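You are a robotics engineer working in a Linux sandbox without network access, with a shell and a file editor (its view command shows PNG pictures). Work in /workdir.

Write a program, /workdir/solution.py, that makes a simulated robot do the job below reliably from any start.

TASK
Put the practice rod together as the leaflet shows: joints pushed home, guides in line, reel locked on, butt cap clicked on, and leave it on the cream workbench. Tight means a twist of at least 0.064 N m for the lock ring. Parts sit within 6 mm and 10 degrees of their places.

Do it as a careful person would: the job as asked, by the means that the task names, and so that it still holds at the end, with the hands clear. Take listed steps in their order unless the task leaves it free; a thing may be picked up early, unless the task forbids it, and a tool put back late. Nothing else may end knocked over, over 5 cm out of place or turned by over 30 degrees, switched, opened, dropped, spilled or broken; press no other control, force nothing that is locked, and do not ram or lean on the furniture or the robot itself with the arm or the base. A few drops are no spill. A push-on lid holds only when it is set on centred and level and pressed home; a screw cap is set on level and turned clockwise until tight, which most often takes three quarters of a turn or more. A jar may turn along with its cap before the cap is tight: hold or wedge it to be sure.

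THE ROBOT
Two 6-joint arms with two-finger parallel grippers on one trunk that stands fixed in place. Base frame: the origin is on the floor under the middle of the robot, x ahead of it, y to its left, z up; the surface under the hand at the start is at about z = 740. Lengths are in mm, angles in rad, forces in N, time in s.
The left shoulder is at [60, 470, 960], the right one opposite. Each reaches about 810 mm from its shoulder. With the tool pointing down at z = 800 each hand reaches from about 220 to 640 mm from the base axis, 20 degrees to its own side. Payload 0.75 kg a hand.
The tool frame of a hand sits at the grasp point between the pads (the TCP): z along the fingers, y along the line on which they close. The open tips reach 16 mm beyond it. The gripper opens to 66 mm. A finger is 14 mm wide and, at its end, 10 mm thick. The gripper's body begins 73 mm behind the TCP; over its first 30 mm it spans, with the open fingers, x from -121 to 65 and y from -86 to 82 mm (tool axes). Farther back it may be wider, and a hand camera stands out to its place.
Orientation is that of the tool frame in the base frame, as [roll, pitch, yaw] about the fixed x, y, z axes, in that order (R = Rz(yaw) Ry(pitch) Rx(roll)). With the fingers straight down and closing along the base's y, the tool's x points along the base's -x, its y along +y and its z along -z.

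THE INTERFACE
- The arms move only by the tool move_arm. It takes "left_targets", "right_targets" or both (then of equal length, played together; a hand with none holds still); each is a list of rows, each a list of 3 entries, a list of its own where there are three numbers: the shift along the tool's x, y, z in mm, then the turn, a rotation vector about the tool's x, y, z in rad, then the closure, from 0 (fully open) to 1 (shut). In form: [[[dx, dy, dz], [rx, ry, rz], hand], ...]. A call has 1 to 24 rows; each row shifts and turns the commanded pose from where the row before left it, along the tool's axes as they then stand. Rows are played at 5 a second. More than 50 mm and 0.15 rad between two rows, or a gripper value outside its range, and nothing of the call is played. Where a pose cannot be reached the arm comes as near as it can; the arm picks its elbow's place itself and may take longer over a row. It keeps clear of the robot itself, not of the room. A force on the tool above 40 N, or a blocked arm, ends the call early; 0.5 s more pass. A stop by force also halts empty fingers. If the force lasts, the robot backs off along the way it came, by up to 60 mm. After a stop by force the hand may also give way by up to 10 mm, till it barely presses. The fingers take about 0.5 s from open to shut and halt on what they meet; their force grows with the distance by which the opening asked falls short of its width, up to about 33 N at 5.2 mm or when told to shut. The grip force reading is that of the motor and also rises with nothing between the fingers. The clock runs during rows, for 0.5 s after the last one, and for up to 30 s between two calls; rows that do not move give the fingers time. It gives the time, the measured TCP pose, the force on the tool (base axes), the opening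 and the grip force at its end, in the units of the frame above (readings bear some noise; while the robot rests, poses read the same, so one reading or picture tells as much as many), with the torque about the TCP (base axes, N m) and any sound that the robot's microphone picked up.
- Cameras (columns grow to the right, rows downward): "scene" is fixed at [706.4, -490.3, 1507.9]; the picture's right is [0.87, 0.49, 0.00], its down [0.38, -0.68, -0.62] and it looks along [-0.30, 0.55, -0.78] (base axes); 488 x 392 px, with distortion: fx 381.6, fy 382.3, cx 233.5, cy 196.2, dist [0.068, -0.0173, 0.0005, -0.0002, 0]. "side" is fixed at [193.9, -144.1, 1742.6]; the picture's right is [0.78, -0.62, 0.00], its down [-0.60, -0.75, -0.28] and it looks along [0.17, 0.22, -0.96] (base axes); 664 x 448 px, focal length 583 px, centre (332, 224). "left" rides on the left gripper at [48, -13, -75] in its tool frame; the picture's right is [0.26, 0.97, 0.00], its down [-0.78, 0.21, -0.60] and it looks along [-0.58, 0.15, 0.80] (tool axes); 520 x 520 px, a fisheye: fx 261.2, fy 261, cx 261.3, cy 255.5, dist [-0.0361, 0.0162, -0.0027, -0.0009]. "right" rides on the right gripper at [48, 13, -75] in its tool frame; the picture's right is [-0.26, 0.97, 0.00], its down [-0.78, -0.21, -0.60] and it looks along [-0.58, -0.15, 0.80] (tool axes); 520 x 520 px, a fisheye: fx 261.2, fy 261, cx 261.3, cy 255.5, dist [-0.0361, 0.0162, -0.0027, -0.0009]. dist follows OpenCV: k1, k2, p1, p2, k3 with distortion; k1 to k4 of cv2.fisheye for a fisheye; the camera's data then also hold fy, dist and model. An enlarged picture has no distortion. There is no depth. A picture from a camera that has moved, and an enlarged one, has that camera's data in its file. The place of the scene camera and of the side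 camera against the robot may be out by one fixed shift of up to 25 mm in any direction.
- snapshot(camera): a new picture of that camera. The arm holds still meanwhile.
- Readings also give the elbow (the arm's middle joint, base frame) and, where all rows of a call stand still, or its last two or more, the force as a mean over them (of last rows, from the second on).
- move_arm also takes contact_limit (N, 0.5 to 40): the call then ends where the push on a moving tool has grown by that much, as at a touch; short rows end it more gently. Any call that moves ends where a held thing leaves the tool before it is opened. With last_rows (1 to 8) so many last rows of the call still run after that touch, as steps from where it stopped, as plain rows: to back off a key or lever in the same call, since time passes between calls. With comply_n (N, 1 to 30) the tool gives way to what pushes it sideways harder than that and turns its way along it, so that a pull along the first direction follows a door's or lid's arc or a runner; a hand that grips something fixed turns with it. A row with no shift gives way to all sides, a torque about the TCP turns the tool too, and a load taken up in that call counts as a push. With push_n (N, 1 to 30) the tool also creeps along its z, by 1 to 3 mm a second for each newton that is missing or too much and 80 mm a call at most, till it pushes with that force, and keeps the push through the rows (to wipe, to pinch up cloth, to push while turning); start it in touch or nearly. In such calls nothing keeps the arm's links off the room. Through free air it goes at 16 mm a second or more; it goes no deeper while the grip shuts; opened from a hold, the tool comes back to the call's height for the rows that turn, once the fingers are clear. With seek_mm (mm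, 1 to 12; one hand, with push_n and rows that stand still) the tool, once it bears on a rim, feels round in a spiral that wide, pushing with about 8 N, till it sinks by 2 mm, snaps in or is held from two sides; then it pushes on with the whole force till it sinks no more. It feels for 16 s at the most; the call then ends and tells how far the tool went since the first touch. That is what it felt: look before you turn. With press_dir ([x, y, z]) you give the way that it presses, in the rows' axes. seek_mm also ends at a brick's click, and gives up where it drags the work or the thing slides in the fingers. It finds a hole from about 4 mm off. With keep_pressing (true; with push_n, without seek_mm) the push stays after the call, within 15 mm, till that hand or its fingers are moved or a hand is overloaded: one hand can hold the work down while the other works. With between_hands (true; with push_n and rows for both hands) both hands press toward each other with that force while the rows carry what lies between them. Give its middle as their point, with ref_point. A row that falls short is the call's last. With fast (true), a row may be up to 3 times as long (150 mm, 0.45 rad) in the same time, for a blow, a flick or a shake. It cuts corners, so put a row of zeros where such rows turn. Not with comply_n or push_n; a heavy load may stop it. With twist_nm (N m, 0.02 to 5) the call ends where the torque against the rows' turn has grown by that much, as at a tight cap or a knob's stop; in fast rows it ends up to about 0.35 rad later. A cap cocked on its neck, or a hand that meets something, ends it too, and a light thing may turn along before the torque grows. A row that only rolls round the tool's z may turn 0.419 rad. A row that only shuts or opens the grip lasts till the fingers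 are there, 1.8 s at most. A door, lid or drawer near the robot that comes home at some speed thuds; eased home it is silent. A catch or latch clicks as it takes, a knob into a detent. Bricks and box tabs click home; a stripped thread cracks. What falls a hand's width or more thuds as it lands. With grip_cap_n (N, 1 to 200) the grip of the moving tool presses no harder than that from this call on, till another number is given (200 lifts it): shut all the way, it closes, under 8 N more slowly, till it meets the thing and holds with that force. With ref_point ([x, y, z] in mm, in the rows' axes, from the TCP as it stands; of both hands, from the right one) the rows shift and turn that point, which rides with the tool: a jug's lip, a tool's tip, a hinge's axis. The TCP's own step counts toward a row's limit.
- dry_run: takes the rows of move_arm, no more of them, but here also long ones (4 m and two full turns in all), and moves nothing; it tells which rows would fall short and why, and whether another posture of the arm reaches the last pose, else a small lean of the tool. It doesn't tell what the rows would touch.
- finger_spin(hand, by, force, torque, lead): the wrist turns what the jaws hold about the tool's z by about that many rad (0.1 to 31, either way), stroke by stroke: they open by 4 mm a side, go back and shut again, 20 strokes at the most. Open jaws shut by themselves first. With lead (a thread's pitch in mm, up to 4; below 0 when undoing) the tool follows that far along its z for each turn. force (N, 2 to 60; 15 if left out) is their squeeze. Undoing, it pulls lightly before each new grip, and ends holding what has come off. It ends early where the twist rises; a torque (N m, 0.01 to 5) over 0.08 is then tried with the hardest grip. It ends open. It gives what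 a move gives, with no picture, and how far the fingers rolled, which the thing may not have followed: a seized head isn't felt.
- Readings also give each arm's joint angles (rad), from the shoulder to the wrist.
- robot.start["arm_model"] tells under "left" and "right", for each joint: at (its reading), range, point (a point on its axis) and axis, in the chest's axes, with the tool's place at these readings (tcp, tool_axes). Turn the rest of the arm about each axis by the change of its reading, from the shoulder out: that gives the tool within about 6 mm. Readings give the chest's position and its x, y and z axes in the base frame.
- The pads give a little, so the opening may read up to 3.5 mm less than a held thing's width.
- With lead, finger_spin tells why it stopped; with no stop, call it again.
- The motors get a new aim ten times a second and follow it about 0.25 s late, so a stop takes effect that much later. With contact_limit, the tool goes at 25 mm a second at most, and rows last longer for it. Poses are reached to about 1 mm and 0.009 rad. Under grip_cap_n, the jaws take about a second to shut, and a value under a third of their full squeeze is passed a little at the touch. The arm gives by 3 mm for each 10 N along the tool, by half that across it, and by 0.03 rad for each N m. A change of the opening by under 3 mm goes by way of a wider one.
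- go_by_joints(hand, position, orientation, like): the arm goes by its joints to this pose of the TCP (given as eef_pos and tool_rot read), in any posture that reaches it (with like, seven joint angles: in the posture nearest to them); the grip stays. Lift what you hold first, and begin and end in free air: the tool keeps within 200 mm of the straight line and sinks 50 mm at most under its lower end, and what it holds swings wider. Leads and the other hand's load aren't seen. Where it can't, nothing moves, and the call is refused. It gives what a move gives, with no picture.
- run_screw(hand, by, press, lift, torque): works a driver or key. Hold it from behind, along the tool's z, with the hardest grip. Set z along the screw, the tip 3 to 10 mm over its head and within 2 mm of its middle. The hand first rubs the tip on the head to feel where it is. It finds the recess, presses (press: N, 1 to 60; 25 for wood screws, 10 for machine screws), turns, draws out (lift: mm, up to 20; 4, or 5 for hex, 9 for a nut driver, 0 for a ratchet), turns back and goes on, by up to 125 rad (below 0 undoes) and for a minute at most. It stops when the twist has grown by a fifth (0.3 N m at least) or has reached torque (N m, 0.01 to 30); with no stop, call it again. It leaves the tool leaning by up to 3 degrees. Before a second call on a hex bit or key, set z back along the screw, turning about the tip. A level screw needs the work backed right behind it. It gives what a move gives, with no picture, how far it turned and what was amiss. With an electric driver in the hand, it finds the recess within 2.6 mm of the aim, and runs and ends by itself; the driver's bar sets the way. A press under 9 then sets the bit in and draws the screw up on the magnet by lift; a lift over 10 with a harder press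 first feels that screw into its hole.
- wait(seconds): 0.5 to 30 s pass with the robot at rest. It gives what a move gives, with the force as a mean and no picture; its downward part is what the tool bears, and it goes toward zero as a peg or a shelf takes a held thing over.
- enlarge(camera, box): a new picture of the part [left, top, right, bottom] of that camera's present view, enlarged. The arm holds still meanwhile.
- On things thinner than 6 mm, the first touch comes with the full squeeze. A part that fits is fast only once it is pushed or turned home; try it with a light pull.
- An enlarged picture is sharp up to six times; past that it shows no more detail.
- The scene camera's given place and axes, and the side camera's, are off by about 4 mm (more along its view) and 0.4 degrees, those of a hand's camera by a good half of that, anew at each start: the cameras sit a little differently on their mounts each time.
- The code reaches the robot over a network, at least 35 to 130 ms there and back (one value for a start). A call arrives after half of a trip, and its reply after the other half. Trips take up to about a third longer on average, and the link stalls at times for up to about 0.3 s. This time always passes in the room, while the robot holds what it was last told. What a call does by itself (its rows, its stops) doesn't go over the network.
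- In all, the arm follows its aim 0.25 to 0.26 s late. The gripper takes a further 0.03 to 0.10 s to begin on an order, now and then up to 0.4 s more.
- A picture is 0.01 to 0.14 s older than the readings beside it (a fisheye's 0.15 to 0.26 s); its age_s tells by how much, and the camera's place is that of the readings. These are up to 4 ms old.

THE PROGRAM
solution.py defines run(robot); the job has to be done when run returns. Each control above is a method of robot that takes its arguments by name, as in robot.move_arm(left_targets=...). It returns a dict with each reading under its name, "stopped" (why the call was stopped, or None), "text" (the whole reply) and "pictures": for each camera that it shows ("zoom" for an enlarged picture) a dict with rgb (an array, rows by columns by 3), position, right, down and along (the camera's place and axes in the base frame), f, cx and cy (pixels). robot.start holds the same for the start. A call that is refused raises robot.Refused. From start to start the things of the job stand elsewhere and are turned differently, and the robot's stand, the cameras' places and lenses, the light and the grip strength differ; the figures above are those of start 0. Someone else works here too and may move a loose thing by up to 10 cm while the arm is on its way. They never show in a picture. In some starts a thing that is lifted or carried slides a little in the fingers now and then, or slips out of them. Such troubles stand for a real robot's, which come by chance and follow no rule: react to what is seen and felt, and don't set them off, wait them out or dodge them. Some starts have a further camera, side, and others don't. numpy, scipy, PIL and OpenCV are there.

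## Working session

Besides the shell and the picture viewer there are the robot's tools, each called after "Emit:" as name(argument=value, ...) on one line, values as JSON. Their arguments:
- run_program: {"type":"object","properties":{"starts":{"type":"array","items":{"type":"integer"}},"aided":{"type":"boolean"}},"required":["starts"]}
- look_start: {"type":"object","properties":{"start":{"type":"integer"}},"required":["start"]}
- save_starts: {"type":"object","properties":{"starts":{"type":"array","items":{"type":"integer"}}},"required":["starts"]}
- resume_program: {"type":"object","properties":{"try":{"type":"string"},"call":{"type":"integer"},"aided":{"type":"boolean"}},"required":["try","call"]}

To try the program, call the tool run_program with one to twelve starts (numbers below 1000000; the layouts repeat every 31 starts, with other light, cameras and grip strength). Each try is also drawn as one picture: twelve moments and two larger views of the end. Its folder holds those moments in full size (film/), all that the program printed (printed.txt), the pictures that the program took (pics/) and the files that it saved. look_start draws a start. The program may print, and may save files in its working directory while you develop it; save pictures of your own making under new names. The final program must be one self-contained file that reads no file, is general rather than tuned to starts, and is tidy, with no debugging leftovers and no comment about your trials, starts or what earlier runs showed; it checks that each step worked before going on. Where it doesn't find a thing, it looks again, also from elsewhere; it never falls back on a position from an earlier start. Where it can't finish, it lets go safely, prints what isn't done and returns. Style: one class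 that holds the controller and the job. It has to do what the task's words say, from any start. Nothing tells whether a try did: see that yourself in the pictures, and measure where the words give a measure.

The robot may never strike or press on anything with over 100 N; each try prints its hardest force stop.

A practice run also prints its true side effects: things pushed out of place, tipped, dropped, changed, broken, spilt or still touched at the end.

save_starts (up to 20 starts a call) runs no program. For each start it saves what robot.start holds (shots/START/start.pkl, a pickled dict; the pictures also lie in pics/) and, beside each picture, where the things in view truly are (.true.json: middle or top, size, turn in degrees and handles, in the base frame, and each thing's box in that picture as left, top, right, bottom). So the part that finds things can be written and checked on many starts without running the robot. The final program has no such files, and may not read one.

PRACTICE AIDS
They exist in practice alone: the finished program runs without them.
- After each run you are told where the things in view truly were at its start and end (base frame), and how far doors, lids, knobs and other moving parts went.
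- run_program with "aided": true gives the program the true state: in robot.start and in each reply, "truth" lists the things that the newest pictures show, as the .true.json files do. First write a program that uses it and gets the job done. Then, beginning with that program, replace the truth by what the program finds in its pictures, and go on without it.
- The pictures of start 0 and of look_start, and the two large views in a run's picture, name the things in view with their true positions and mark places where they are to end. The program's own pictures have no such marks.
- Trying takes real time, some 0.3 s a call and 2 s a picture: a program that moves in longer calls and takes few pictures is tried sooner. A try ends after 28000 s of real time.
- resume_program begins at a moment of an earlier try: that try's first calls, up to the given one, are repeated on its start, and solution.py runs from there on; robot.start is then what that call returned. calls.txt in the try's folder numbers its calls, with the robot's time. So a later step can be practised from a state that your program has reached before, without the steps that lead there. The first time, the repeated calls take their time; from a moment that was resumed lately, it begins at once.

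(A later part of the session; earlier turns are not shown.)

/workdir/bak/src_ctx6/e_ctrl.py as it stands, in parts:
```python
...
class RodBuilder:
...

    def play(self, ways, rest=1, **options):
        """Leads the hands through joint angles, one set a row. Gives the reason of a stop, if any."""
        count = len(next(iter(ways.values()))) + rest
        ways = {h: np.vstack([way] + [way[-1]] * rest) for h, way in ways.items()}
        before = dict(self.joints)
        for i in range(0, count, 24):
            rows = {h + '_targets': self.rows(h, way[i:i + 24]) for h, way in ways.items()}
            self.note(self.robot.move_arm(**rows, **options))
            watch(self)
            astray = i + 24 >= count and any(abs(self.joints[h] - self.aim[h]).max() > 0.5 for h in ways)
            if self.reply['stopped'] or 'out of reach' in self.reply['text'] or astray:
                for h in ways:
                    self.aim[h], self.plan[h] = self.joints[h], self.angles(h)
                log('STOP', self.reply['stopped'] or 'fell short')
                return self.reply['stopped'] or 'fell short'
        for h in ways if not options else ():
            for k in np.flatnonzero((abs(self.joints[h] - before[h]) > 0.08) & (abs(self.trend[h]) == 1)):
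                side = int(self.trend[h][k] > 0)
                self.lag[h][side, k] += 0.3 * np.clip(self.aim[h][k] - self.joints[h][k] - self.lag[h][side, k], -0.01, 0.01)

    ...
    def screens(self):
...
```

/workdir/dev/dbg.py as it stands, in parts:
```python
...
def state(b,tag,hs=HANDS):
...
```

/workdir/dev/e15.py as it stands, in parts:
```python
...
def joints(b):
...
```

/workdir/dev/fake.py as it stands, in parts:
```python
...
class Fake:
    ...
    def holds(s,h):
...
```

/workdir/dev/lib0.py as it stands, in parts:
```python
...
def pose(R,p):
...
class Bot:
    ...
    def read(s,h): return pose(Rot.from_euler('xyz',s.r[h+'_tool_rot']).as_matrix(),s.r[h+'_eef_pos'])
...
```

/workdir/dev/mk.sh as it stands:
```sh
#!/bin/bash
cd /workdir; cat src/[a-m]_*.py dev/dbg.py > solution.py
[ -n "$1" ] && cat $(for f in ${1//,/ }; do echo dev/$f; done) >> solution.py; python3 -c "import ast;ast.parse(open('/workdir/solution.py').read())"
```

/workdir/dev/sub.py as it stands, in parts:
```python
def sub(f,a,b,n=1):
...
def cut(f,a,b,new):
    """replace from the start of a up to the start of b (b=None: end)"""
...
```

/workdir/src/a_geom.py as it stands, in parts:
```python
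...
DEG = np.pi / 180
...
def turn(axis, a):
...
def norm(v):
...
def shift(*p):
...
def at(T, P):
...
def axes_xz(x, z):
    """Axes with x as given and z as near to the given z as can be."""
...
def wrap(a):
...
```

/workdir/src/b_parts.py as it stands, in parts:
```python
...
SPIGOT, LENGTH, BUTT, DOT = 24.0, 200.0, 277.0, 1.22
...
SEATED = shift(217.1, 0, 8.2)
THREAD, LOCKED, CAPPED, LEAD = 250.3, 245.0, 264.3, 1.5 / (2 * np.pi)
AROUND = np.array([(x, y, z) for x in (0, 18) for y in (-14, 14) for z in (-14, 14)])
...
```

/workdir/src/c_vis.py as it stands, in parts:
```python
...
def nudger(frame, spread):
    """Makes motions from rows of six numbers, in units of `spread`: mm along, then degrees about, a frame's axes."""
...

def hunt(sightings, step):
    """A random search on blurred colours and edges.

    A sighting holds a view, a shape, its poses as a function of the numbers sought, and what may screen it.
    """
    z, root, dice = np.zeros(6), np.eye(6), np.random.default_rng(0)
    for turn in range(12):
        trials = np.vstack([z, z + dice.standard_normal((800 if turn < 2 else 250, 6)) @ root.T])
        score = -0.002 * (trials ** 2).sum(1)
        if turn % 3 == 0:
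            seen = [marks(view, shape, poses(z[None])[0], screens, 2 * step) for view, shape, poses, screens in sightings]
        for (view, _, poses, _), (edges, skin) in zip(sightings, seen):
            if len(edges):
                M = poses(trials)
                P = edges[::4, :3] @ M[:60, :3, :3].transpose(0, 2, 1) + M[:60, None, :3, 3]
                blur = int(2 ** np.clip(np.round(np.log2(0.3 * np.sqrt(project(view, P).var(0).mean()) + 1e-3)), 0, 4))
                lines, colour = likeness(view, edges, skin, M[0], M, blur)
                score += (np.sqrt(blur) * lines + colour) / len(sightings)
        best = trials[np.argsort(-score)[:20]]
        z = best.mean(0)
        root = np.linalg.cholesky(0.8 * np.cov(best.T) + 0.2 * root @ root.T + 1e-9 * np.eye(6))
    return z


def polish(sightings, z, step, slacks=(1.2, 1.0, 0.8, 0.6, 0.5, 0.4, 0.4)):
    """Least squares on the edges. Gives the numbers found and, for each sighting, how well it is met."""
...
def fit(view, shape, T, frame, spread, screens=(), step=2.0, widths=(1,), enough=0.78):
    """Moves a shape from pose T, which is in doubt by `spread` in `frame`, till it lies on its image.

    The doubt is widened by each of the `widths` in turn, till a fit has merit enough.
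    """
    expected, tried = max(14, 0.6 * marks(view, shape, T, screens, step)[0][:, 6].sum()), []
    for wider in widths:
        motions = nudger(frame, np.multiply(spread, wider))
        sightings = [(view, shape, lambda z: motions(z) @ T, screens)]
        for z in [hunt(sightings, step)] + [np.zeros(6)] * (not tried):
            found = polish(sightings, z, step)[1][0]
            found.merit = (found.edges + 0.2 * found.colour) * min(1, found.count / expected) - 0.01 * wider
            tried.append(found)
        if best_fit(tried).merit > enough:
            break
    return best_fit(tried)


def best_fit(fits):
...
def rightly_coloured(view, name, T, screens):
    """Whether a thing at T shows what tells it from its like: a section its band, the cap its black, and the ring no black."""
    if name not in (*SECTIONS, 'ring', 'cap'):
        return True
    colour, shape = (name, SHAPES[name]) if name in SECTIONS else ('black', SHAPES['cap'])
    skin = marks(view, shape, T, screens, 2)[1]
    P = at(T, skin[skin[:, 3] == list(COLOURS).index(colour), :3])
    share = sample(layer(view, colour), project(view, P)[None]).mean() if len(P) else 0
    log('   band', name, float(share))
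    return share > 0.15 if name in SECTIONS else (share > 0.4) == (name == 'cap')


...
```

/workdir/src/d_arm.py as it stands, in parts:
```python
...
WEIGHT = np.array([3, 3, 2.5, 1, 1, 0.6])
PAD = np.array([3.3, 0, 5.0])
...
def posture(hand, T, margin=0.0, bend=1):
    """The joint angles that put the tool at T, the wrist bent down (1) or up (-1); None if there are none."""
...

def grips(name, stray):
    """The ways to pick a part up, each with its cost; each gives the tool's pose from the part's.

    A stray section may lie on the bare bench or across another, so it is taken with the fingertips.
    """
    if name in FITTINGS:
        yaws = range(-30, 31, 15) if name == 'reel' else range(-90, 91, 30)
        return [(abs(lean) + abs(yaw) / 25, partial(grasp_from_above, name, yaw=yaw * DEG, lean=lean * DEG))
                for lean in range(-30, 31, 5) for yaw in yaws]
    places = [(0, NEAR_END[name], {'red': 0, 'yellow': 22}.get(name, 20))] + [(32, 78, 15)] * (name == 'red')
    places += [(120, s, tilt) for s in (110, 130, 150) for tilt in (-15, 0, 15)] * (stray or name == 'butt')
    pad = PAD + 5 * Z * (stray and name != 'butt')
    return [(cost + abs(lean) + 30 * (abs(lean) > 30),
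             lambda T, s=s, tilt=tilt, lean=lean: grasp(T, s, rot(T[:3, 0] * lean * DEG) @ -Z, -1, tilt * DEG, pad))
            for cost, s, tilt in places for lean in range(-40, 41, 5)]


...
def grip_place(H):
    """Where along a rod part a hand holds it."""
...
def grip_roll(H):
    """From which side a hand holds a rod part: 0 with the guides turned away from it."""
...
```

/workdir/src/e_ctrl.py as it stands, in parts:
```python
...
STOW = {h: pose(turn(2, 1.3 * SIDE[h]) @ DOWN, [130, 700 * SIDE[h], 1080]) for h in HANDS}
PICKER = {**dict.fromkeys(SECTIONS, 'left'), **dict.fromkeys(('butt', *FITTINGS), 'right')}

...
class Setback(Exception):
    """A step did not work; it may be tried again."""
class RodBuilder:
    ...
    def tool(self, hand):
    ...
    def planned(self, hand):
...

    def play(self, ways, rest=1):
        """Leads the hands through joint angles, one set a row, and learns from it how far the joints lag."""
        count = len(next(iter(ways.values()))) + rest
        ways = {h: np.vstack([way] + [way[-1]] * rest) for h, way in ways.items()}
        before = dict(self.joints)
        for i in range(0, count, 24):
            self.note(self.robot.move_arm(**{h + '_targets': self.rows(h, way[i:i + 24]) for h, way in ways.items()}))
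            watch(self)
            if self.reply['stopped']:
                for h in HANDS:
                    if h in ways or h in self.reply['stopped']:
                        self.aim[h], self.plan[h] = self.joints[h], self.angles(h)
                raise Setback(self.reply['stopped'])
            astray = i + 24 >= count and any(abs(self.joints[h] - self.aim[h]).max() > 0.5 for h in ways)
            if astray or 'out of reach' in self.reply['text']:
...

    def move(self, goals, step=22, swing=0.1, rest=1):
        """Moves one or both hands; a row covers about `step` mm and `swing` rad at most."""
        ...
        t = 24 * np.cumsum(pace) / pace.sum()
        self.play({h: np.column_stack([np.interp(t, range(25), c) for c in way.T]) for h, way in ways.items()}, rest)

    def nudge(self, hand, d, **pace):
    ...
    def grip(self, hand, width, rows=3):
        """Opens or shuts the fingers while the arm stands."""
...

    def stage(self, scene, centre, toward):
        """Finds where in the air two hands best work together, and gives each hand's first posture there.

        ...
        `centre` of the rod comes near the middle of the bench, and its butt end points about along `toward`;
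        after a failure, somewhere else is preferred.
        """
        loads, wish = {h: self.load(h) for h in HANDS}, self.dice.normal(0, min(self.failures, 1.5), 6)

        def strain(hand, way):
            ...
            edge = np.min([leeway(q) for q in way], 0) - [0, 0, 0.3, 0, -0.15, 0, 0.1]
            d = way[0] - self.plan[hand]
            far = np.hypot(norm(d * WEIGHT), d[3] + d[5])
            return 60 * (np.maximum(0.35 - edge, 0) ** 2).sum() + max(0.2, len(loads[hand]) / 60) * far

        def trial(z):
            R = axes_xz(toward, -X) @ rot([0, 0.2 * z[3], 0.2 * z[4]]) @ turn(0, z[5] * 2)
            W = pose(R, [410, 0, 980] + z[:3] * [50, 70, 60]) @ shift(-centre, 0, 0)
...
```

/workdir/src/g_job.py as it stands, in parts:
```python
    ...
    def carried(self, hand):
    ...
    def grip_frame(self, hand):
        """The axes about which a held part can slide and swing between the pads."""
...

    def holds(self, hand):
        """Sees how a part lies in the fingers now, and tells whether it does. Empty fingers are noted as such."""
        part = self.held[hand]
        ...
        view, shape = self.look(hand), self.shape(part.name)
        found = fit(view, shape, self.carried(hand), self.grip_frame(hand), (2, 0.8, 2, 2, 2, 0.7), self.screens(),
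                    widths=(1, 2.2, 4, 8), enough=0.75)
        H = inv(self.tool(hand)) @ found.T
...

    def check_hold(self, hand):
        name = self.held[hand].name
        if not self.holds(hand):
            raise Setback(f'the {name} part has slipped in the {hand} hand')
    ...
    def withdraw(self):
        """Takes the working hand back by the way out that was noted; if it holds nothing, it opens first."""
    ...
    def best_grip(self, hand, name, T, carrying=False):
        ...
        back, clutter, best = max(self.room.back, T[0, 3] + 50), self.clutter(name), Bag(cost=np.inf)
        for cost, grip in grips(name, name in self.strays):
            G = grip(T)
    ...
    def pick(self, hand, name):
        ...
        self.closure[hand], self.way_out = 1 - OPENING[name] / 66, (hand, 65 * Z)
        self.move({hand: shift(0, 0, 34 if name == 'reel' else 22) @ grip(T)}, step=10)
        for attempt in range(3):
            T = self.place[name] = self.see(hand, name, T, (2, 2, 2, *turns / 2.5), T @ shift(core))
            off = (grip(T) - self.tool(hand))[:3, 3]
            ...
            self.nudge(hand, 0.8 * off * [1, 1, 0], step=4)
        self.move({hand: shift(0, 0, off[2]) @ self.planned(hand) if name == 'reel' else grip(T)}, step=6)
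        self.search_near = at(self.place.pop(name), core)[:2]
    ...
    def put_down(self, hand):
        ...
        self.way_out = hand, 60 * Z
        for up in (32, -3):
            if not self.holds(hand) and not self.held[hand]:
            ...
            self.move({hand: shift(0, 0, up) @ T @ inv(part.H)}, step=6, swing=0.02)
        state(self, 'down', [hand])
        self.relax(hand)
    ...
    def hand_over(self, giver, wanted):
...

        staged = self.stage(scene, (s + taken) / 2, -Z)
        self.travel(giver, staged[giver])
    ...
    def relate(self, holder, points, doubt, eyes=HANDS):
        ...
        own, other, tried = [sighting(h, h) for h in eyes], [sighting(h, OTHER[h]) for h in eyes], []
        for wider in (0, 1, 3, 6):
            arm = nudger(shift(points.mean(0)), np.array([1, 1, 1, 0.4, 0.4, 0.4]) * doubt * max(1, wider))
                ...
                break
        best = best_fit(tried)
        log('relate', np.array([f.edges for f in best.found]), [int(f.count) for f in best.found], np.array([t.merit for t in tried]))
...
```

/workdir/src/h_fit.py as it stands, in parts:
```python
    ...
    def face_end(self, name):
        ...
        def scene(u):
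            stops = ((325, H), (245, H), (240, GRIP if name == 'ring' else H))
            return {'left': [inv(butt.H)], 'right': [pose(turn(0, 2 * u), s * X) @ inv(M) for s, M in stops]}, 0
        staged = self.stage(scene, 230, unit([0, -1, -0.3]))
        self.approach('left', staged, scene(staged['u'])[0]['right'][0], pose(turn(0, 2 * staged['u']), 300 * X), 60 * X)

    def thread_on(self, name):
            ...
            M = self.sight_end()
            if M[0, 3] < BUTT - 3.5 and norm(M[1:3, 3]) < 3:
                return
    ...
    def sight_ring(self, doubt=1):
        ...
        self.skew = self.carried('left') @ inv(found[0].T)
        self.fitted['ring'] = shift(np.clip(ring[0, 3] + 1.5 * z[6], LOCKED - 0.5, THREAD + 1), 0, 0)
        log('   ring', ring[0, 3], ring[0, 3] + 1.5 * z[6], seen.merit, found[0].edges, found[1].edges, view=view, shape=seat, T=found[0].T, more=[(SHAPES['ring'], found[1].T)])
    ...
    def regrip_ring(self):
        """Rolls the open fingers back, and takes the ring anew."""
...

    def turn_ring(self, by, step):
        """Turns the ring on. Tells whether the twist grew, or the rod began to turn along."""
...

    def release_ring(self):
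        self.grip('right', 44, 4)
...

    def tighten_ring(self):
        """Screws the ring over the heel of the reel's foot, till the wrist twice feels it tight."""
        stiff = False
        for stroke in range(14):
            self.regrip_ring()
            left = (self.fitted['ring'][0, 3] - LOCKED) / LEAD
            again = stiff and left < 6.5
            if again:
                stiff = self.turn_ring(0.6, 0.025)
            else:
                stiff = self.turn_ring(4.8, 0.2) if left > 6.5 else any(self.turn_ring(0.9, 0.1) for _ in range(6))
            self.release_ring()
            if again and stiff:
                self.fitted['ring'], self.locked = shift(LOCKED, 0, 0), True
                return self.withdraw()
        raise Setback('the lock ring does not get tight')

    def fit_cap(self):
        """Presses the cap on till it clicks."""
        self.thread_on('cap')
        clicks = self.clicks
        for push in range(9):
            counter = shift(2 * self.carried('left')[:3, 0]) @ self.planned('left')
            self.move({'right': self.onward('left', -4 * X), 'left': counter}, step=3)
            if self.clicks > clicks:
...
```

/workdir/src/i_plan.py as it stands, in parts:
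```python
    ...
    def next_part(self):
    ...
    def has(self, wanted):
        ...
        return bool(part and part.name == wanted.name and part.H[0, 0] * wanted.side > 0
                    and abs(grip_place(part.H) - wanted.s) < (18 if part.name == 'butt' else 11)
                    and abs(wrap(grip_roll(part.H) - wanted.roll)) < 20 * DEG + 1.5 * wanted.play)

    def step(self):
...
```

```bash
cd /workdir/dev; cat > /tmp/ed.py <<'E'
from sub import *
v='src/c_vis.py'
sub(v,'''def hunt(sightings, step):
    """A random search on blurred colours and edges.
''','''def hunt(sightings, step, tint):
    """A random search on blurred edges and, by the weight `tint`, colours, which a like background can lead astray.
''')
sub(v,'(np.sqrt(blur) * lines + colour) / len','(np.sqrt(blur) * lines + tint * colour) / len')
sub(v,'''    for wider in widths:
        motions''','''    for wider, tint in product(widths, (1, 0)):
        motions''')
sub(v,'for z in [hunt(sightings, step)] +','for z in [hunt(sightings, step, tint)] +')
sub(v,'''        if best_fit(tried).merit > enough:
            break''','''        if best_fit(tried).merit > enough + 0.15 * tint:
            break''')
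sub(v,"(share > 0.4) == (name == 'cap')","(share > 0.58) == (name == 'cap')")

e='src/e_ctrl.py'
sub(e,'''PICKER = ''','''LAYING = posture('right', pose(axes_xz(Y, -Z), [300, -330, 860]))
PICKER = ''')
sub(e,'def play(self, ways, rest=1):','def play(self, ways, rest=1, **options):')
sub(e,"for h, way in ways.items()}))\n            watch","for h, way in ways.items()}, **options))\n            watch")
sub(e,'def move(self, goals, step=22, swing=0.1, rest=1):','def move(self, goals, step=22, swing=0.1, **options):')
sub(e,"for h, way in ways.items()}, rest)","for h, way in ways.items()}, **options)")
sub(e,'def stage(self, scene, centre, toward):','def stage(self, scene, centre, toward, then=()):')
sub(e,'''        after a failure, somewhere else is preferred.
''','''        after a failure, somewhere else is preferred. `then` lists hands with a posture that they have to take next.
''')
cut(e,"            d = way[0] - self.plan[hand]\n","\n        def trial(z):",'''            cost = 60 * (np.maximum(0.35 - edge, 0) ** 2).sum()
            for weight, q in [(max(0.2, len(loads[hand]) / 60), self.plan[hand])] + [(1.5, q) for h, q in then if h == hand]:
                d = way[0] - q
                cost += weight * np.hypot(norm(d * WEIGHT), d[3] + d[5])
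            return cost
''')

g='src/g_job.py'
sub(g,'''    def holds(self, hand):
        """Sees how a part lies in the fingers now, and tells whether it does. Empty fingers are noted as such."""''',
'''    def holds(self, hand, rolled=0.0):
        """Sees how a part lies in the fingers now, and tells whether it does. Empty fingers are noted as such.

        The part may have been rolled clockwise, as seen from the butt, by up to `rolled`.
        """''')
sub(g,'''        found = fit(view, shape, self.carried(hand), self.grip_frame(hand), (2, 0.8, 2, 2, 2, 0.7), self.screens(),
                    widths=(1, 2.2, 4, 8), enough=0.75)''',
'''        found = fit(view, shape, self.carried(hand) @ pose(turn(0, -rolled / 2)), self.grip_frame(hand),
                    (2, 0.8, 2, 2 + rolled / 2 / DEG, 2, 0.7), self.screens(), widths=(1, 2.2, 4, 8), enough=0.75)''')
sub(g,'''    def check_hold(self, hand):
        name = self.held[hand].name
        if not self.holds(hand):''','''    def check_hold(self, hand, rolled=0.0):
        name = self.held[hand].name
        if not self.holds(hand, rolled):''')
sub(g,"for cost, grip in grips(name, name in self.strays):","for cost, grip in grips(name, name in self.strays, name == 'butt' and name in self.rod and hand == 'left'):")
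sub(g,'''step=10)
        for attempt in range(3):''','''step=10)
        sag = (self.planned(hand) - self.tool(hand))[2, 3]
        for attempt in range(3):''')
sub(g,"if name == 'reel' else grip(T)}, step=6)","if name == 'reel' else shift(0, 0, sag) @ grip(T)}, step=6)")
cut(g,"        for up in (32, -3):","        state(self, 'down'",'''        for up in (36, 14):
            if not self.holds(hand) and not self.held[hand]:
                raise Setback(f'the {part.name} part has slipped out of the {hand} hand')
            self.move({hand: shift(0, 0, up) @ T @ inv(part.H)}, step=6, swing=0.02)
        state(self, 'near', [hand])
        with suppress(Setback):
            self.nudge(hand, (np.clip(T[2, 3] - self.carried(hand)[2, 3], -25, 0) - 7) * Z, step=2, contact_limit=10)
''')
sub(g,"staged = self.stage(scene, (s + taken) / 2, -Z)","staged = self.stage(scene, (s + taken) / 2, -Z, [('right', LAYING)] * (taker == 'right' and not self.next_part()))")
cut(g,"        for wider in (0, 1, 3, 6):","        best = best_fit(tried)",'''        for wider, tint in [(0, 0), *product((1, 3, 6), (1, 0))]:
            arm = nudger(shift(points.mean(0)), np.array([1, 1, 1, 0.4, 0.4, 0.4]) * doubt * max(1, wider))
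            z, found = polish(own + other, np.r_[hunt(other, 1.2, tint) if wider else np.zeros(6), np.zeros(12)], 1.2)
            met = [f.edges * (f.count > 8) * min(1, f.count / (0.8 * first.count + 1))
                   for f, first in zip(found, tried[0].found if tried else found)]
            tried.append(Bag(merit=np.mean(met) - 0.004 * wider, least=min(met), found=found, skew=arm(z[None, :6])[0]))
            if wider and not tint and best_fit(tried).least > 0.77:
                break
''')

d='src/d_arm.py'
sub(d,'def grips(name, stray):','def grips(name, stray, by_middle):')
sub(d,"    places += [(120, s, tilt)","    places = places * (not by_middle) + [(120, s, tilt)")

h='src/h_fit.py'
sub(h,"stops = ((325, H), (245, H)","stops = ((336, H), (245, H)")
sub(h,"pose(turn(0, 2 * staged['u']), 300 * X), 60 * X)","pose(turn(0, 2 * staged['u']), 333 * X), 60 * X)")
sub(h,"if M[0, 3] < BUTT - 3.5 and norm","if M[0, 3] < BUTT - 2.5 and norm")
sub(h,"np.clip(ring[0, 3] + 1.5 * z[6], LOCKED","np.clip(ring[0, 3] + z[6], LOCKED")
cut(h,"    def turn_ring(self","    def release_ring",'''    def turn_ring(self, by):
        """Turns the ring on. Gives the twist that the wrist feels then, and by how much the rod has turned along.

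        A long turn stops where the twist grows; a short one doesn't, since such a stop turns the ring back a little.
        """
        before, roll = self.joints['right'][5], grip_roll(self.held['left'].H)
        stopped = self.roll('right', by, 0.2, twist_nm=0.1) if by > NOTCH else self.roll('right', by, 0.08)
        twist = -self.reply['right_moment'] @ self.tool('right')[:3, 2]
        self.check_hold('left', NOTCH)
        along = wrap(grip_roll(self.held['left'].H) - roll)
        self.fitted['ring'] = shift(self.fitted['ring'][0, 3] - LEAD * (self.joints['right'][5] - before - along), 0, 0)
        return Bag(stopped=stopped, twist=twist, along=along)

''')
cut(h,"    def tighten_ring(self","    def fit_cap",'''    def tighten_ring(self):
        """Screws the ring over the heel of the reel's foot, at last by notches, till it is tight.

        Then the wrist feels the twist, and the rod turns along in the other hand or the fingers slide on the ring.
        """
        wary = stiff = 0
        for stroke in range(12):
            self.regrip_ring()
            while self.plan['right'][5] < 2.6:
                left = (self.fitted['ring'][0, 3] - LOCKED) / LEAD
                felt = self.turn_ring(NOTCH if wary > 0 else max(NOTCH, min(left - 2.5, 2.8 - self.plan['right'][5])))
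                wary, stiff = 5 if felt.stopped else wary - 1, (stiff + 1) * (felt.twist > 0.1)
                if left < 5 and felt.twist > TIGHT and (felt.along > 0.36 * NOTCH or stiff > 10):
                    self.fitted['ring'], self.locked = shift(LOCKED, 0, 0), True
                    break
                if felt.along > 0.7 * NOTCH:
                    self.release_ring()
                    raise Setback('the rod turns along with the lock ring before that is tight')
            self.release_ring()
            if self.locked:
                return self.withdraw()
        raise Setback('the lock ring does not get tight')

''')
sub('src/b_parts.py',"THREAD, LOCKED, CAPPED, LEAD = 250.3, 245.0, 264.3, 1.5 / (2 * np.pi)","THREAD, LOCKED, CAPPED = 250.3, 245.0, 264.3\nLEAD, NOTCH, TIGHT = 1.5 / (2 * np.pi), 0.22, 0.075")
i='src/i_plan.py'
sub(i,'''(18 if part.name == 'butt' else 11)
''','''(18 if part.name == 'butt' else 11)
                    and at(part.H, grip_place(part.H) * X)[2] < PAD[2] + 7
''')
E
PYTHONPATH=. python3 /tmp/ed.py; ./mk.sh; cat fake.py
```

```text
"""kinematic dry run of solution.py: python3 fake.py START.. (vision stubbed)"""
import sys,os,time,pickle,json,glob
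os.environ['OMP_NUM_THREADS']='1'
src=open('/workdir/solution.py').read(); exec(src)
from common import load,truth
D='/tmp/fk%s'%sys.argv[1]; os.makedirs(D,exist_ok=True); os.chdir(D)
class Fake:
    Refused=KeyError
    def __init__(s,n):
        s.start=dict(load(n)); s.start['truth']=[dict(v,name=k) for k,v in truth(n).items()]; s.q={}; s.w={h:66. for h in HANDS}; s.t=0; s.calls=0
        for h in HANDS: s.q[h]=np.array(s.start[h+'_joint angles'])[[0,1,3,4,5,6]]*s.sg(h)
    def sg(s,h): return np.array([-SIDE[h],1,1,-SIDE[h],1,-SIDE[h]])
    def out(s):
        r=dict(stopped=None,text='',clock=s.t); s.calls+=1
        for h in HANDS: r.update({h+'_joint angles':np.insert(s.q[h]*s.sg(h),2,0),h+'_width':s.w[h],h+'_grasp_force':32,h+'_force':[0,0,0],h+'_moment':[0,0,0]})
        return r
    def move_arm(s,**k):
        for h in HANDS:
            rows=k.get(h+'_targets',[])
            T=forward(h,s.q[h])
            for d,r,c in rows:
                assert norm(np.array(d))<=50 and norm(np.array(r))<=(.15 if any(d) or any(r[:2]) else .419),(d,r)
                T=T@pose(rot(r),d); s.w[h]=max(4,66*(1-c))
                Q=[q for q in (posture(h,T,-.21,b) for b in (1,-1)) if q is not None]; assert Q,(h,T)
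                s.q[h]=min(Q,key=lambda q:norm(q-s.q[h]))
            if rows: n=len(rows)
        s.t+=n*.2+.6; return s.out()
    def go_by_joints(s,hand,like,**k): s.q[hand]=np.delete(like,2)*s.sg(hand); s.t+=2; return s.out()
    def wait(s,**k): return s.out()
    def enlarge(s,camera,box): return dict(text='',pictures={'zoom':s.start['pictures'][camera]})
    def finger_spin(s,hand,**k): s.w[hand]=36; return s.out()
    def snapshot(s,camera): s.calls+=1; return dict(text='',pictures=s.start['pictures'],truth=s.start['truth'])
def buttT(t):
    a=np.radians(t['yaw']); x=heading(a)
    if x[1]>0: x=-x
    z=np.cross(Z,-x)
    return pose(axes_xz(x,z),np.array([*t['centre'][:2],766])-138.5*x-0.5*z)
def reelT(t):
    r=t['small fly reel']; pv=[v for k,v in t.items() if 'spool' in k][0]['pivot']; d=np.subtract(r['centre'][:2],pv[:2]); z=-heading(np.arctan2(d[1],d[0]))
    return pose(np.column_stack([np.cross(Z,z),Z,z]),np.array([*pv[:2],757])-HUB[2]*z)
def world(n):
    t=truth(n); W={'rest':restT(t['section rest']),'butt':buttT(t['cork-gripped butt section']),'reel':reelT(t)}
    for k,v in (('ring','lock ring'),('cap','butt cap')): W[k]=pose(axes_xz(Z,X),[*t[v]['centre'][:2],740])
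    for k in SLOTS: W[k]=W['rest']@SLOTS[k]
    return W,t['cream workbench']['top'][0]-340
G=Bag(); TROUBLE=float(os.environ.get('TROUBLE',0))
def stub():
    R=RodBuilder
    def cal(s):
        for h in HANDS: s.park(h)
        s.find(['rest']); T=s.place['rest']
        for h in HANDS:
            for q in s.sight_poses(h,T[:3,3]): s.travel(h,q)
            s.park(h)
        s.place = {'rest': T, **{name: T @ slot for name, slot in SLOTS.items()}}
        s.room.edge, s.search_near, s.calibrated = G.edge, np.array([470, -120]), True
    R.calibrate=cal
    def spot(s,hand,view,name):
        T=G.W[name]; P=at(T,[BULK[name][:,:3].mean(0)]) if name not in ORDER else at(T,BULK[name][[1,5,-2],:3])
        if norm(project(view,P)-view.c).max()<225 and norm(P-view.T[:3,3]).max()<560 and not any(hides(f,s.mount[hand][:3,3],at(inv(s.tool(hand)),P)).any() for f in fingers(55)): return T
    R.spot=spot
    def see(s,hand,name,T,*a,**k):
        if name not in s.place and not any(p and p.name in s.rod and name in s.rod for p in s.held.values()): G.W[name]=T
        return T
    R.see=see
    def holds(s,h):
        if G.r.random()<TROUBLE:
            p=s.held[h]; name=s.rod[-1] if p.name in s.rod else p.name; c=np.clip(s.tool(h)[:2,3]+G.r.normal(0,50,2),(G.edge+70,-400),(560,400))
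            yaw=G.r.uniform(-3,3) if len(s.load(h))<25 else G.r.choice([-1.57,1.57])+G.r.normal(0,.2)
            L=lying(name); G.W[name]=pose(turn(2,yaw),(*c,740+(L[0] if name in FITTINGS else 12 if name=='butt' else 5)))@L[1][G.r.integers(2)*(name in ORDER)]
            log('DROP',name,c,yaw); s.held[h]=None; s.search_near=s.tool(h)[:2,3]; return False
        return True
    R.holds=holds
    R.relate=lambda *a,**k:{h:None for h in HANDS}
    globals()['find_dot']=lambda *a:np.zeros(2)
    _l=log
    globals()['log']=lambda *a,view=None,**k:_l(*a)
    _i=R.__init__; _n=R.note
    def init(s,r): _i(s,r); s.lag={h:np.zeros((2,6)) for h in HANDS}
    def note(s,r): _n(s,r); s.clicks+=1
    R.__init__=init; R.note=note
    R.sight_ring=lambda s,d=1:inv(s.skew)@s.carried('left')@s.fitted['ring']
    _t=R.turn_ring
    R.turn_ring=lambda s,by,step:_t(s,by,step) or s.fitted['ring'][0,3]<=LOCKED
stub()
import io,contextlib,re
for n in map(int,sys.argv[1:]):
    if os.path.exists('log.txt'): os.remove('log.txt')
    f=Fake(n%31); t=time.time(); G.W,G.edge=world(n%31); G.r=np.random.default_rng(n); o=io.StringIO()
    with contextlib.redirect_stdout(o): run(f)
    L=open('log.txt').read().split('\n'); os.system(f'cp log.txt /tmp/fake{n}.txt')
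    print(n,o.getvalue().strip()[:150].replace('The rod is put together and lies on the bench.','ok'),'sim %.0f cpu %.0f'%(f.t,time.time()-t),'st',' '.join('%.0f'%float(l.split()[2]) for l in L if ' stage ' in l),
      'look',sum(' lookout ' in l for l in L),'picks',*['%s%s:%s'%(l.split()[2][0],l.split()[3],l.split('cost ')[1].split('.')[0]) for l in L if ' PICK ' in l and (l.split()[3] not in SECTIONS or float(l.split('cost ')[1].split()[0])>30)],
      'free',*[re.search(r'\((-?\d+)',l).group(1) for l in L if 'free place' in l],*['\n   '+l[:150] for l in L if 'SETBACK' in l or 'DROP' in l],flush=True)
```

```bash
cd /workdir/dev; python3 - <<'E'
s=open('fake.py').read()
s=s.replace("def holds(s,h):","def holds(s,h,rolled=0):")
s=s.replace("R.turn_ring=lambda s,by,step:_t(s,by,step) or s.fitted['ring'][0,3]<=LOCKED","""def tr(s,by):
        f=_t(s,by)
        if s.fitted['ring'][0,3]<=LOCKED: f.twist,f.along=.15,.2
        return f
    R.turn_ring=tr""")
s=s.replace("h+'_moment':[0,0,0]","h+'_moment':np.zeros(3)")
open('fake.py','w').write(s)
E
(python3 fake.py 1 17 4 12 > /tmp/o1.txt 2>&1 &  python3 fake.py 9 14 20 27 > /tmp/o2.txt 2>&1; wait); cat /tmp/o1.txt /tmp/o2.txt | cut -c1-250; for n in 1 17 4 12 9 14 20 27; do grep " stage " /tmp/fake$n.txt | tail -1 | cut -c1-170;  awk '/DONE cap/,0' /tmp/fake$n.txt | grep -E "travel right" | cut -c1-60 | tr '\n' ';'; echo; done
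```

```text
1 ok sim 713 cpu 125 st 2 3 1 2 1 3 1 4 3 5 4 1 1 5 4 6 look 2 picks lcap:-18 rbutt:0 rreel:0 rring:0 rcap:0 free -110 -28
17 ok sim 769 cpu 130 st 2 3 1 2 1 4 1 4 3 4 5 2 3 6 2 11 look 6 picks lreel:-20 lring:-20 rbutt:70 rreel:0 rring:0 rcap:0 free -130 -107 -39
4 ok sim 692 cpu 109 st 2 2 1 2 1 2 1 4 3 4 5 2 2 6 2 11 look 3 picks rbutt:0 rreel:0 rring:0 rcap:0 free -72
12 ok sim 759 cpu 134 st 2 2 1 2 1 2 1 3 3 4 5 2 2 6 2 9 look 2 picks lring:-20 rbutt:185 rbutt:0 rreel:21 rring:0 rcap:31 free -107 -75 -50
9 ok sim 717 cpu 133 st 2 2 1 2 1 2 1 3 2 4 5 2 1 6 3 10 look 3 picks lring:-20 rbutt:0 rreel:0 rring:0 rcap:10 free -107 -87
14 ok sim 744 cpu 117 st 2 2 0 2 1 2 1 4 2 4 5 2 1 6 2 10 look 3 picks lreel:-20 rbutt:10 rreel:0 rring:22 rcap:0 free -53 -109
20 ok sim 786 cpu 145 st 2 3 1 2 0 2 1 5 2 4 4 2 2 6 2 10 look 3 picks lreel:-20 rbutt:150 rbutt:0 rreel:0 rring:31 rcap:0 free -53 -75 -92
27 ok sim 714 cpu 111 st 2 2 0 2 1 2 1 4 2 4 5 2 2 6 2 10 look 3 picks lring:-20 rbutt:20 rreel:0 rring:5 rcap:0 free -107 -98
 653.6  stage 6.24 [-0.98 -0.48  0.42  0.17  0.13 -0.02  0.02] [-0.69  0.87  0.95 -1.31  1.53  1.86] [0.54 0.32 2.03 1.98 1.27 0.68]
 658.8  travel right 3 [56. 53. 30. 92.]; 682.6  travel right 3 [474.  44. 405.   3.]; 705.4  travel right 3 [763.  34. 717.  43.];
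 693.8  stage 10.58 [-1.75 -0.41  0.51  0.09  0.47 -0.18  0.1 ] [-0.75  0.55  1.59  1.53 -1.16 -0.98] [0.54 0.38 1.84 1.68 1.41 0.94]
 693.8  travel right 2 [33. 86. 78. 86.]; 704.4  travel right 3 [55. 86. 30. 95.]; 737.8  travel right 3 [435.  50. 119.  10.]; 760.4  travel right 3 [746.  34. 717.  43.];
 622.6  stage 10.80 [-1.44 -0.92  0.58  0.42  0.26 -0.22 -0.19] [-0.78  0.63  1.38  1.63 -1.09 -1.1 ] [0.44 0.43 1.74 1.57 1.58 0.91]
 622.6  travel right 2 [33. 92. 80. 92.]; 633.6  travel right 2 [68. 92. 30. 91.]; 661.4  travel right 3 [474.  54. 135.  14.]; 684.6  travel right 3 [747.  34. 717.  43.];
 694.8  stage 9.42 [-1.7  -0.29  0.85  0.41  0.39 -0.18  0.17] [-0.74  0.48  1.6   1.58 -1.13 -1.  ] [0.56 0.34 1.8  1.68 1.38 0.93]
 694.8  travel right 2 [ 33. 104.  81.  92.]; 704.8  travel right 2 [60. 92. 30. 94.]; 729.0  travel right 3 [425.  70. 209.  20.]; 751.2  travel right 3 [746.  34. 717.  43.];
 643.8  stage 10.32 [-1.79 -0.27  0.81 -0.09  0.35 -0.2   0.01] [-0.74  0.49  1.62  1.56 -1.17 -1.06] [0.56 0.4  1.76 1.68 1.46 1.02]
 643.8  travel right 2 [ 33.  71. 181.  71.]; 655.0  travel right 3 [77. 71. 30. 98.]; 686.6  travel right 3 [438.  67. 134.  17.]; 708.4  travel right 3 [750.  34. 717.  43.];
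 675.6  stage 10.36 [-2.2  -1.17  0.45 -0.17  0.32 -0.28 -0.23] [-0.92  0.52  1.65  1.28 -0.85 -0.97] [0.45 0.44 1.8  1.53 1.7  0.96]
 675.6  travel right 2 [ 33.  66. 126.  66.]; 687.2  travel right 2 [77. 66. 30. 92.]; 714.4  travel right 3 [484.  46. 160.  25.]; 736.8  travel right 3 [746.  34. 717.  43.];
 716.2  stage 10.02 [-1.99 -0.56  0.47 -0.44 -0.2  -0.17 -0.12] [-0.77  0.59  1.47  1.68 -1.22 -1.23] [0.53 0.42 1.94 1.82 1.54 0.82]
 725.0  travel right 2 [74. 69. 30. 98.]; 752.0  travel right 4 [468.  47. 273.  19.]; 777.6  travel right 3 [750.  34. 717.  43.];
 647.4  stage 10.47 [-1.72 -0.05  1.1  -0.12  0.41 -0.17  0.26] [-0.7   0.47  1.59  1.6  -1.25 -1.1 ] [0.59 0.35 1.77 1.73 1.35 1.06]
 656.0  travel right 2 [ 73. 106.  30.  97.]; 683.0  travel right 3 [427.  85. 477.  21.]; 705.6  travel right 3 [765.  34. 717.  43.];
```

Emit:
run_program(starts=[74,82])

```text
start 74: the program ran to its end; ended at 2091 s after 970 calls; force stops 0; side effects: none; picture: runs/044_start74/film.png
truly, at the start (base frame, mm): cream workbench top [625.0, 80.0, 740.0], turned -90.0 degrees; red-banded rod section middle [485.0, 232.0, 764.0], turned -99.0 degrees; yellow-banded rod section middle [424.0, 243.0, 764.0], turned 76.0 degrees; green-banded rod section middle [549.0, 215.0, 765.0], turned -103.0 degrees; blue-banded rod section middle [454.0, 236.0, 758.0], turned -12.0 degrees; white-banded rod section middle [528.0, 220.0, 766.0], turned 79.0 degrees; cork-gripped butt section middle [630.0, -56.0, 766.0], turned -92.0 degrees; small fly reel middle [460.0, 52.0, 758.0], turned 140.0 degrees; lock ring middle [578.0, 67.0, 748.0], turned 80.0 degrees; butt cap middle [565.0, -17.0, 750.0], turned -61.0 degrees; blue small fly reel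 spool middle [453.0, 50.0, 775.0], turned to 0.0 degrees (shut 0.0, open 360.0); section rest middle [487.0, 229.0, 754.0], turned -102.0 degrees; grip rest middle [630.0, -46.0, 752.0], turned -92.0 degrees
truly, at the end (base frame, mm): cream workbench top [625.0, 80.0, 740.0], turned -90.0 degrees; red-banded rod section middle [303.0, -442.0, 744.0], turned -6.0 degrees; yellow-banded rod section middle [318.0, -265.0, 746.0], turned -7.0 degrees; green-banded rod section middle [333.0, -90.0, 747.0], turned -7.0 degrees; blue-banded rod section middle [347.0, 86.0, 750.0], turned -7.0 degrees; white-banded rod section middle [362.0, 261.0, 752.0], turned -7.0 degrees; cork-gripped butt section middle [388.0, 474.0, 753.0], turned -7.0 degrees; small fly reel middle [353.0, 556.0, 771.0], turned -7.0 degrees; lock ring middle [399.0, 594.0, 755.0], turned -9.0 degrees; butt cap middle [565.0, -17.0, 750.0], turned -61.0 degrees; blue small fly reel drag knob middle [354.0, 556.0, 787.0], turned to 0.2 degrees (shut 0.0, open 300.0); blue small fly reel spool middle [341.0, 559.0, 758.0], turned to 0.2 degrees (shut 0.0, open 360.0)
truly, parts that move: blue small fly reel spool turns from 0 (shut) to 360 (open) degrees: 0 at the start, 0 to 0 on the way, 0 at the end; blue small fly reel drag knob turns from 0 (shut) to 300 (open) degrees: 0 at the start, 0 to 0 on the way, 0 at the end; blue small fly reel spool turns from 0 (shut) to 360 (open) degrees: -0 at the start, -0 to -0 on the way, -0 at the end; blue small fly reel drag knob turns from 0 (shut) to 300 (open) degrees: 0 at the start, 0 to 0 on the way, 0 at the end; blue small fly reel spool turns from 0 (shut) to 360 (open) degrees: 0 at the start, 0 to 0 on the way, 0 at the end; blue small fly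 reel drag knob turns from 0 (shut) to 300 (open) degrees: 0.2 at the start, 0.2 to 0.2 on the way, 0.2 at the end; blue small fly reel spool turns from 0 (shut) to 360 (open) degrees: 0 at the start, 0 to 0 on the way, 0 at the end; blue small fly reel drag knob turns from 0 (shut) to 300 (open) degrees: 0.2 at the start, 0.2 to 0.2 on the way, 0.2 at the end
Not done: the cap part is not fitted; the lock ring is not tight; the rod is not laid on the bench. Last trouble: the rows must be a list of 1 to 24 entries.

start 82: the program ran to its end; ended at 2372 s after 1087 calls; force stops 2, the hardest at 40 N; side effects: none; picture: runs/044_start82/film.png
truly, at the start (base frame, mm): cream workbench top [675.0, 30.0, 740.0], turned -90.0 degrees; red-banded rod section middle [582.0, 314.0, 764.0], turned -118.0 degrees; yellow-banded rod section middle [528.0, 344.0, 764.0], turned 58.0 degrees; green-banded rod section middle [638.0, 278.0, 765.0], turned -121.0 degrees; blue-banded rod section middle [554.0, 328.0, 758.0], turned -31.0 degrees; white-banded rod section middle [619.0, 290.0, 766.0], turned 61.0 degrees; cork-gripped butt section middle [687.0, -159.0, 766.0], turned -91.0 degrees; small fly reel middle [520.0, 66.0, 758.0], turned 168.0 degrees; lock ring middle [562.0, -10.0, 748.0], turned 2.0 degrees; butt cap middle [599.0, -255.0, 750.0], turned -63.0 degrees; blue small fly reel spool middle [514.0, 62.0, 775.0], turned to 0.0 degrees (shut 0.0, open 360.0); section rest middle [583.0, 311.0, 754.0], turned -121.0 degrees; grip rest middle [687.0, -149.0, 752.0], turned -91.0 degrees
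truly, at the end (base frame, mm): cream workbench top [675.0, 30.0, 740.0], turned -90.0 degrees; red-banded rod section middle [361.0, -442.0, 744.0], turned -6.0 degrees; yellow-banded rod section middle [375.0, -265.0, 746.0], turned -6.0 degrees; green-banded rod section middle [390.0, -90.0, 748.0], turned -6.0 degrees; blue-banded rod section middle [403.0, 86.0, 751.0], turned -6.0 degrees; white-banded rod section middle [417.0, 261.0, 753.0], turned -6.0 degrees; cork-gripped butt section middle [443.0, 475.0, 753.0], turned -7.0 degrees; small fly reel middle [409.0, 556.0, 775.0], turned -6.0 degrees; lock ring middle [453.0, 594.0, 754.0], turned 176.0 degrees; butt cap middle [599.0, -255.0, 750.0], turned -63.0 degrees; blue small fly reel drag knob middle [412.0, 556.0, 792.0], turned to 0.0 degrees (shut 0.0, open 300.0)
truly, parts that move: blue small fly reel spool turns from 0 (shut) to 360 (open) degrees: 0 at the start, 0 to 0 on the way, -0 at the end; blue small fly reel drag knob turns from 0 (shut) to 300 (open) degrees: 0 at the start, 0 to 0 on the way, -0 at the end; blue small fly reel spool turns from 0 (shut) to 360 (open) degrees: -0 at the start, -0 to -0 on the way, -0 at the end; blue small fly reel drag knob turns from 0 (shut) to 300 (open) degrees: 0 at the start, 0 to 0 on the way, 0 at the end; blue small fly reel spool turns from 0 (shut) to 360 (open) degrees: -0 at the start, -0 to -0 on the way, -0 at the end; blue small fly reel drag knob turns from 0 (shut) to 300 (open) degrees: 0 at the start, 0 to 0 on the way, 0 at the end; blue small fly reel spool turns from 0 (shut) to 360 (open) degrees: 0 at the start, 0 to 0 on the way, 0 at the end; blue small fly reel drag knob turns from 0 (shut) to 300 (open) degrees: 0 at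 the start, 0 to 0 on the way, 0 at the end
Not done: the cap part is not fitted; the lock ring is not tight; the rod is not laid on the bench. Last trouble: the rows must be a list of 1 to 24 entries.
```

```bash
cd /workdir; for r in runs/044_start*; do echo $r; grep -E "SETBACK|DONE|PICK|MISSED|BLOCKED|TROUBLE| near | down " $r/log.txt | grep -v "rows must" | cut -c1-210 | awk '!/PICK left (red|yellow|green|blue|white)/' | head -42; done
```

```text
runs/044_start74
 146.1  DONE yellow 41
 170.4  PICK left ring [573.05  65.2  741.78] cost -20.00 z [ 0.5   0.   -0.87]
 207.6  near left p [340.58  40.15 774.39] lag [ -4.68   3.98   6.76  -5.22 -13.45  -4.82] F [-3.5, 5.8, 3.3] w 28.20 25.30  
 209.0  down left p [340.35  40.62 769.57] lag [0. 0. 0. 0. 0. 0.] F [4.8, -10.5, -2.0] w 28.20 24.70 stopped in row 4 (left hand): the force on the tool changed by as much as was asked; the commanded pose now 
 351.3  MISSED
 390.6  DONE yellow 184
 478.9  DONE green 234
 574.5  DONE blue 287
 673.2  DONE white 345
 733.9  PICK right butt [631.49  83.24 764.24] cost 150.00 z [ 0.49  0.22 -0.84]
 793.8  near right p [ 493.36 -334.75  777.18] lag [-2.58  2.84  0.34 -7.41 -4.27 -5.1 ] F [0.1, -0.6, 2.4] w 23.90 25.10  
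 795.8  down right p [ 492.53 -335.2   769.23] lag [0. 0. 0. 0. 0. 0.] F [2.8, 1.7, -0.3] w 23.90 25.10 stopped in row 7 (right hand): the force on the tool changed by as much as was asked; the commanded pose n
 803.1  PICK right butt [ 441.99 -477.37  754.8 ] cost 0.00 z [-0.13 -0.31 -0.94]
 844.4  SETBACK 1 the butt part has rolled in the right hand sight_joint < join < step < attempt
 918.7  DONE butt 454
 963.3  PICK right reel [491.43  45.06 759.83] cost 21.20 z [ 0.31  0.15 -0.94]
1109.6  DONE reel 519
1109.6  PICK right ring [339.7   43.35 739.29] cost 0.00 z [ 0.  0. -1.]
1143.8  SETBACK 1 an arm fell short play < move < travel < approach < face_end
1996.5  SETBACK 16 an arm fell short play < move < travel < park < put_down
2057.8  near left p [381.65 474.47 776.59] lag [-5.06 -0.86 -2.28  1.29 -5.04  1.5 ] F [-1.2, -0.4, 7.1] w 23.60 24.90  
2060.6  down left p [384.7  473.54 765.23] lag [0. 0. 0. 0. 0. 0.] F [-3.8, 1.9, 3.7] w 24.00 25.00 stopped in row 11 (left hand): the force on the tool changed by as much as was asked; the commanded pose now l
runs/044_start82
 133.6  DONE yellow 39
 137.9  PICK left reel [549.66  73.44 761.44] cost -20.00 z [ 0.46  0.2  -0.87]
 177.4  near left p [403.63 -28.93 783.2 ] lag [-2.62  1.21 11.25 -1.62 -8.76 -7.3 ] F [1.7, -3.4, 2.1] w 60.90 27.80  
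 179.7  down left p [402.33 -25.54 767.71] lag [0. 0. 0. 0. 0. 0.] F [8.3, -15.6, -0.3] w 60.90 28.30 stopped in row 8 (left hand): the force on the tool changed by as much as was asked; the commanded pose now 
 343.8  DONE yellow 161
 444.7  DONE green 215
 548.4  DONE blue 277
 643.2  DONE white 328
 703.9  PICK right butt [686.58 -25.65 762.9 ] cost 150.00 z [ 0.49  0.23 -0.84]
 748.8  near right p [ 481.62 -267.33  773.47] lag [  0.59 -19.64  17.23 -14.25 -10.71  -4.43] F [-15.0, -7.1, 3.3] w 23.80 27.90  
 751.5  down right p [ 481.3  -266.44  764.88] lag [0. 0. 0. 0. 0. 0.] F [10.5, 4.0, 3.7] w 23.80 27.90 stopped in row 11 (right hand): the force on the tool changed by as much as was asked; the commanded pose 
 758.5  PICK right butt [ 375.94 -156.27  755.23] cost 0.00 z [-0.23  0.27 -0.93]
 768.1  SETBACK 1 stopped in row 1 (right hand): the force on the tool passed its limit at 40 N (the readings are from after the stop); the commanded pose is now the measured one play < grip < take < pick < ste
 775.9  PICK right butt [ 369.08 -161.95  751.89] cost 0.00 z [-0.24  0.25 -0.94]
 790.3  SETBACK 2 stopped in row 1 (right hand): the force on the tool passed its limit at 40 N (the readings are from after the stop); the commanded pose is now the measured one play < grip < take < pick < ste
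 798.4  PICK right butt [ 366.17 -165.07  751.4 ] cost 0.00 z [-0.24  0.24 -0.94]
 828.9  SETBACK 3 an arm fell short play < move < travel < approach < join
 847.9  SETBACK 4 the butt part has rolled in the right hand sight_joint < join < step < attempt
 898.5  near right p [ 470.03 -481.65  771.95] lag [ 0.01 12.68 -7.58 -9.03  2.46  9.18] F [-8.8, -1.2, 3.1] w 17.00 28.60  
 901.1  down right p [ 469.3  -481.98  763.08] lag [0. 0. 0. 0. 0. 0.] F [-4.8, -0.6, 0.5] w 17.00 28.10 stopped in row 10 (right hand): the force on the tool changed by as much as was asked; the commanded pose
 974.6  PICK right butt [ 479.12 -551.69  752.07] cost 0.00 z [ 0.1  -0.32 -0.94]
1019.3  SETBACK 5 the butt part has rolled in the right hand sight_joint < join < step < attempt
1072.1  DONE butt 520
1099.9  PICK right reel [445.28 -17.03 758.43] cost 0.00 z [ 0.  0. -1.]
1322.2  REEL BLOCKED
1379.0  DONE reel 626
1379.0  PICK right ring [557.88 -15.   740.61] cost 31.20 z [ 0.43  0.25 -0.87]
1936.9  SETBACK 9 an arm fell short play < move < travel < approach < face_end
2277.3  SETBACK 16 there is no free way for the left hand travel < put_down < clear_hands < attempt
2342.7  near left p [436.95 466.92 777.85] lag [  4.76   4.98 -15.33  -6.57  -3.5    7.1 ] F [-9.8, 0.1, 5.9] w 24.00 28.60  
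2345.8  down left p [440.92 466.82 763.9 ] lag [0. 0. 0. 0. 0. 0.] F [1.4, 0.3, 3.8] w 24.00 28.10 stopped in row 12 (left hand): the force on the tool changed by as much as was asked; the commanded pose now li
```

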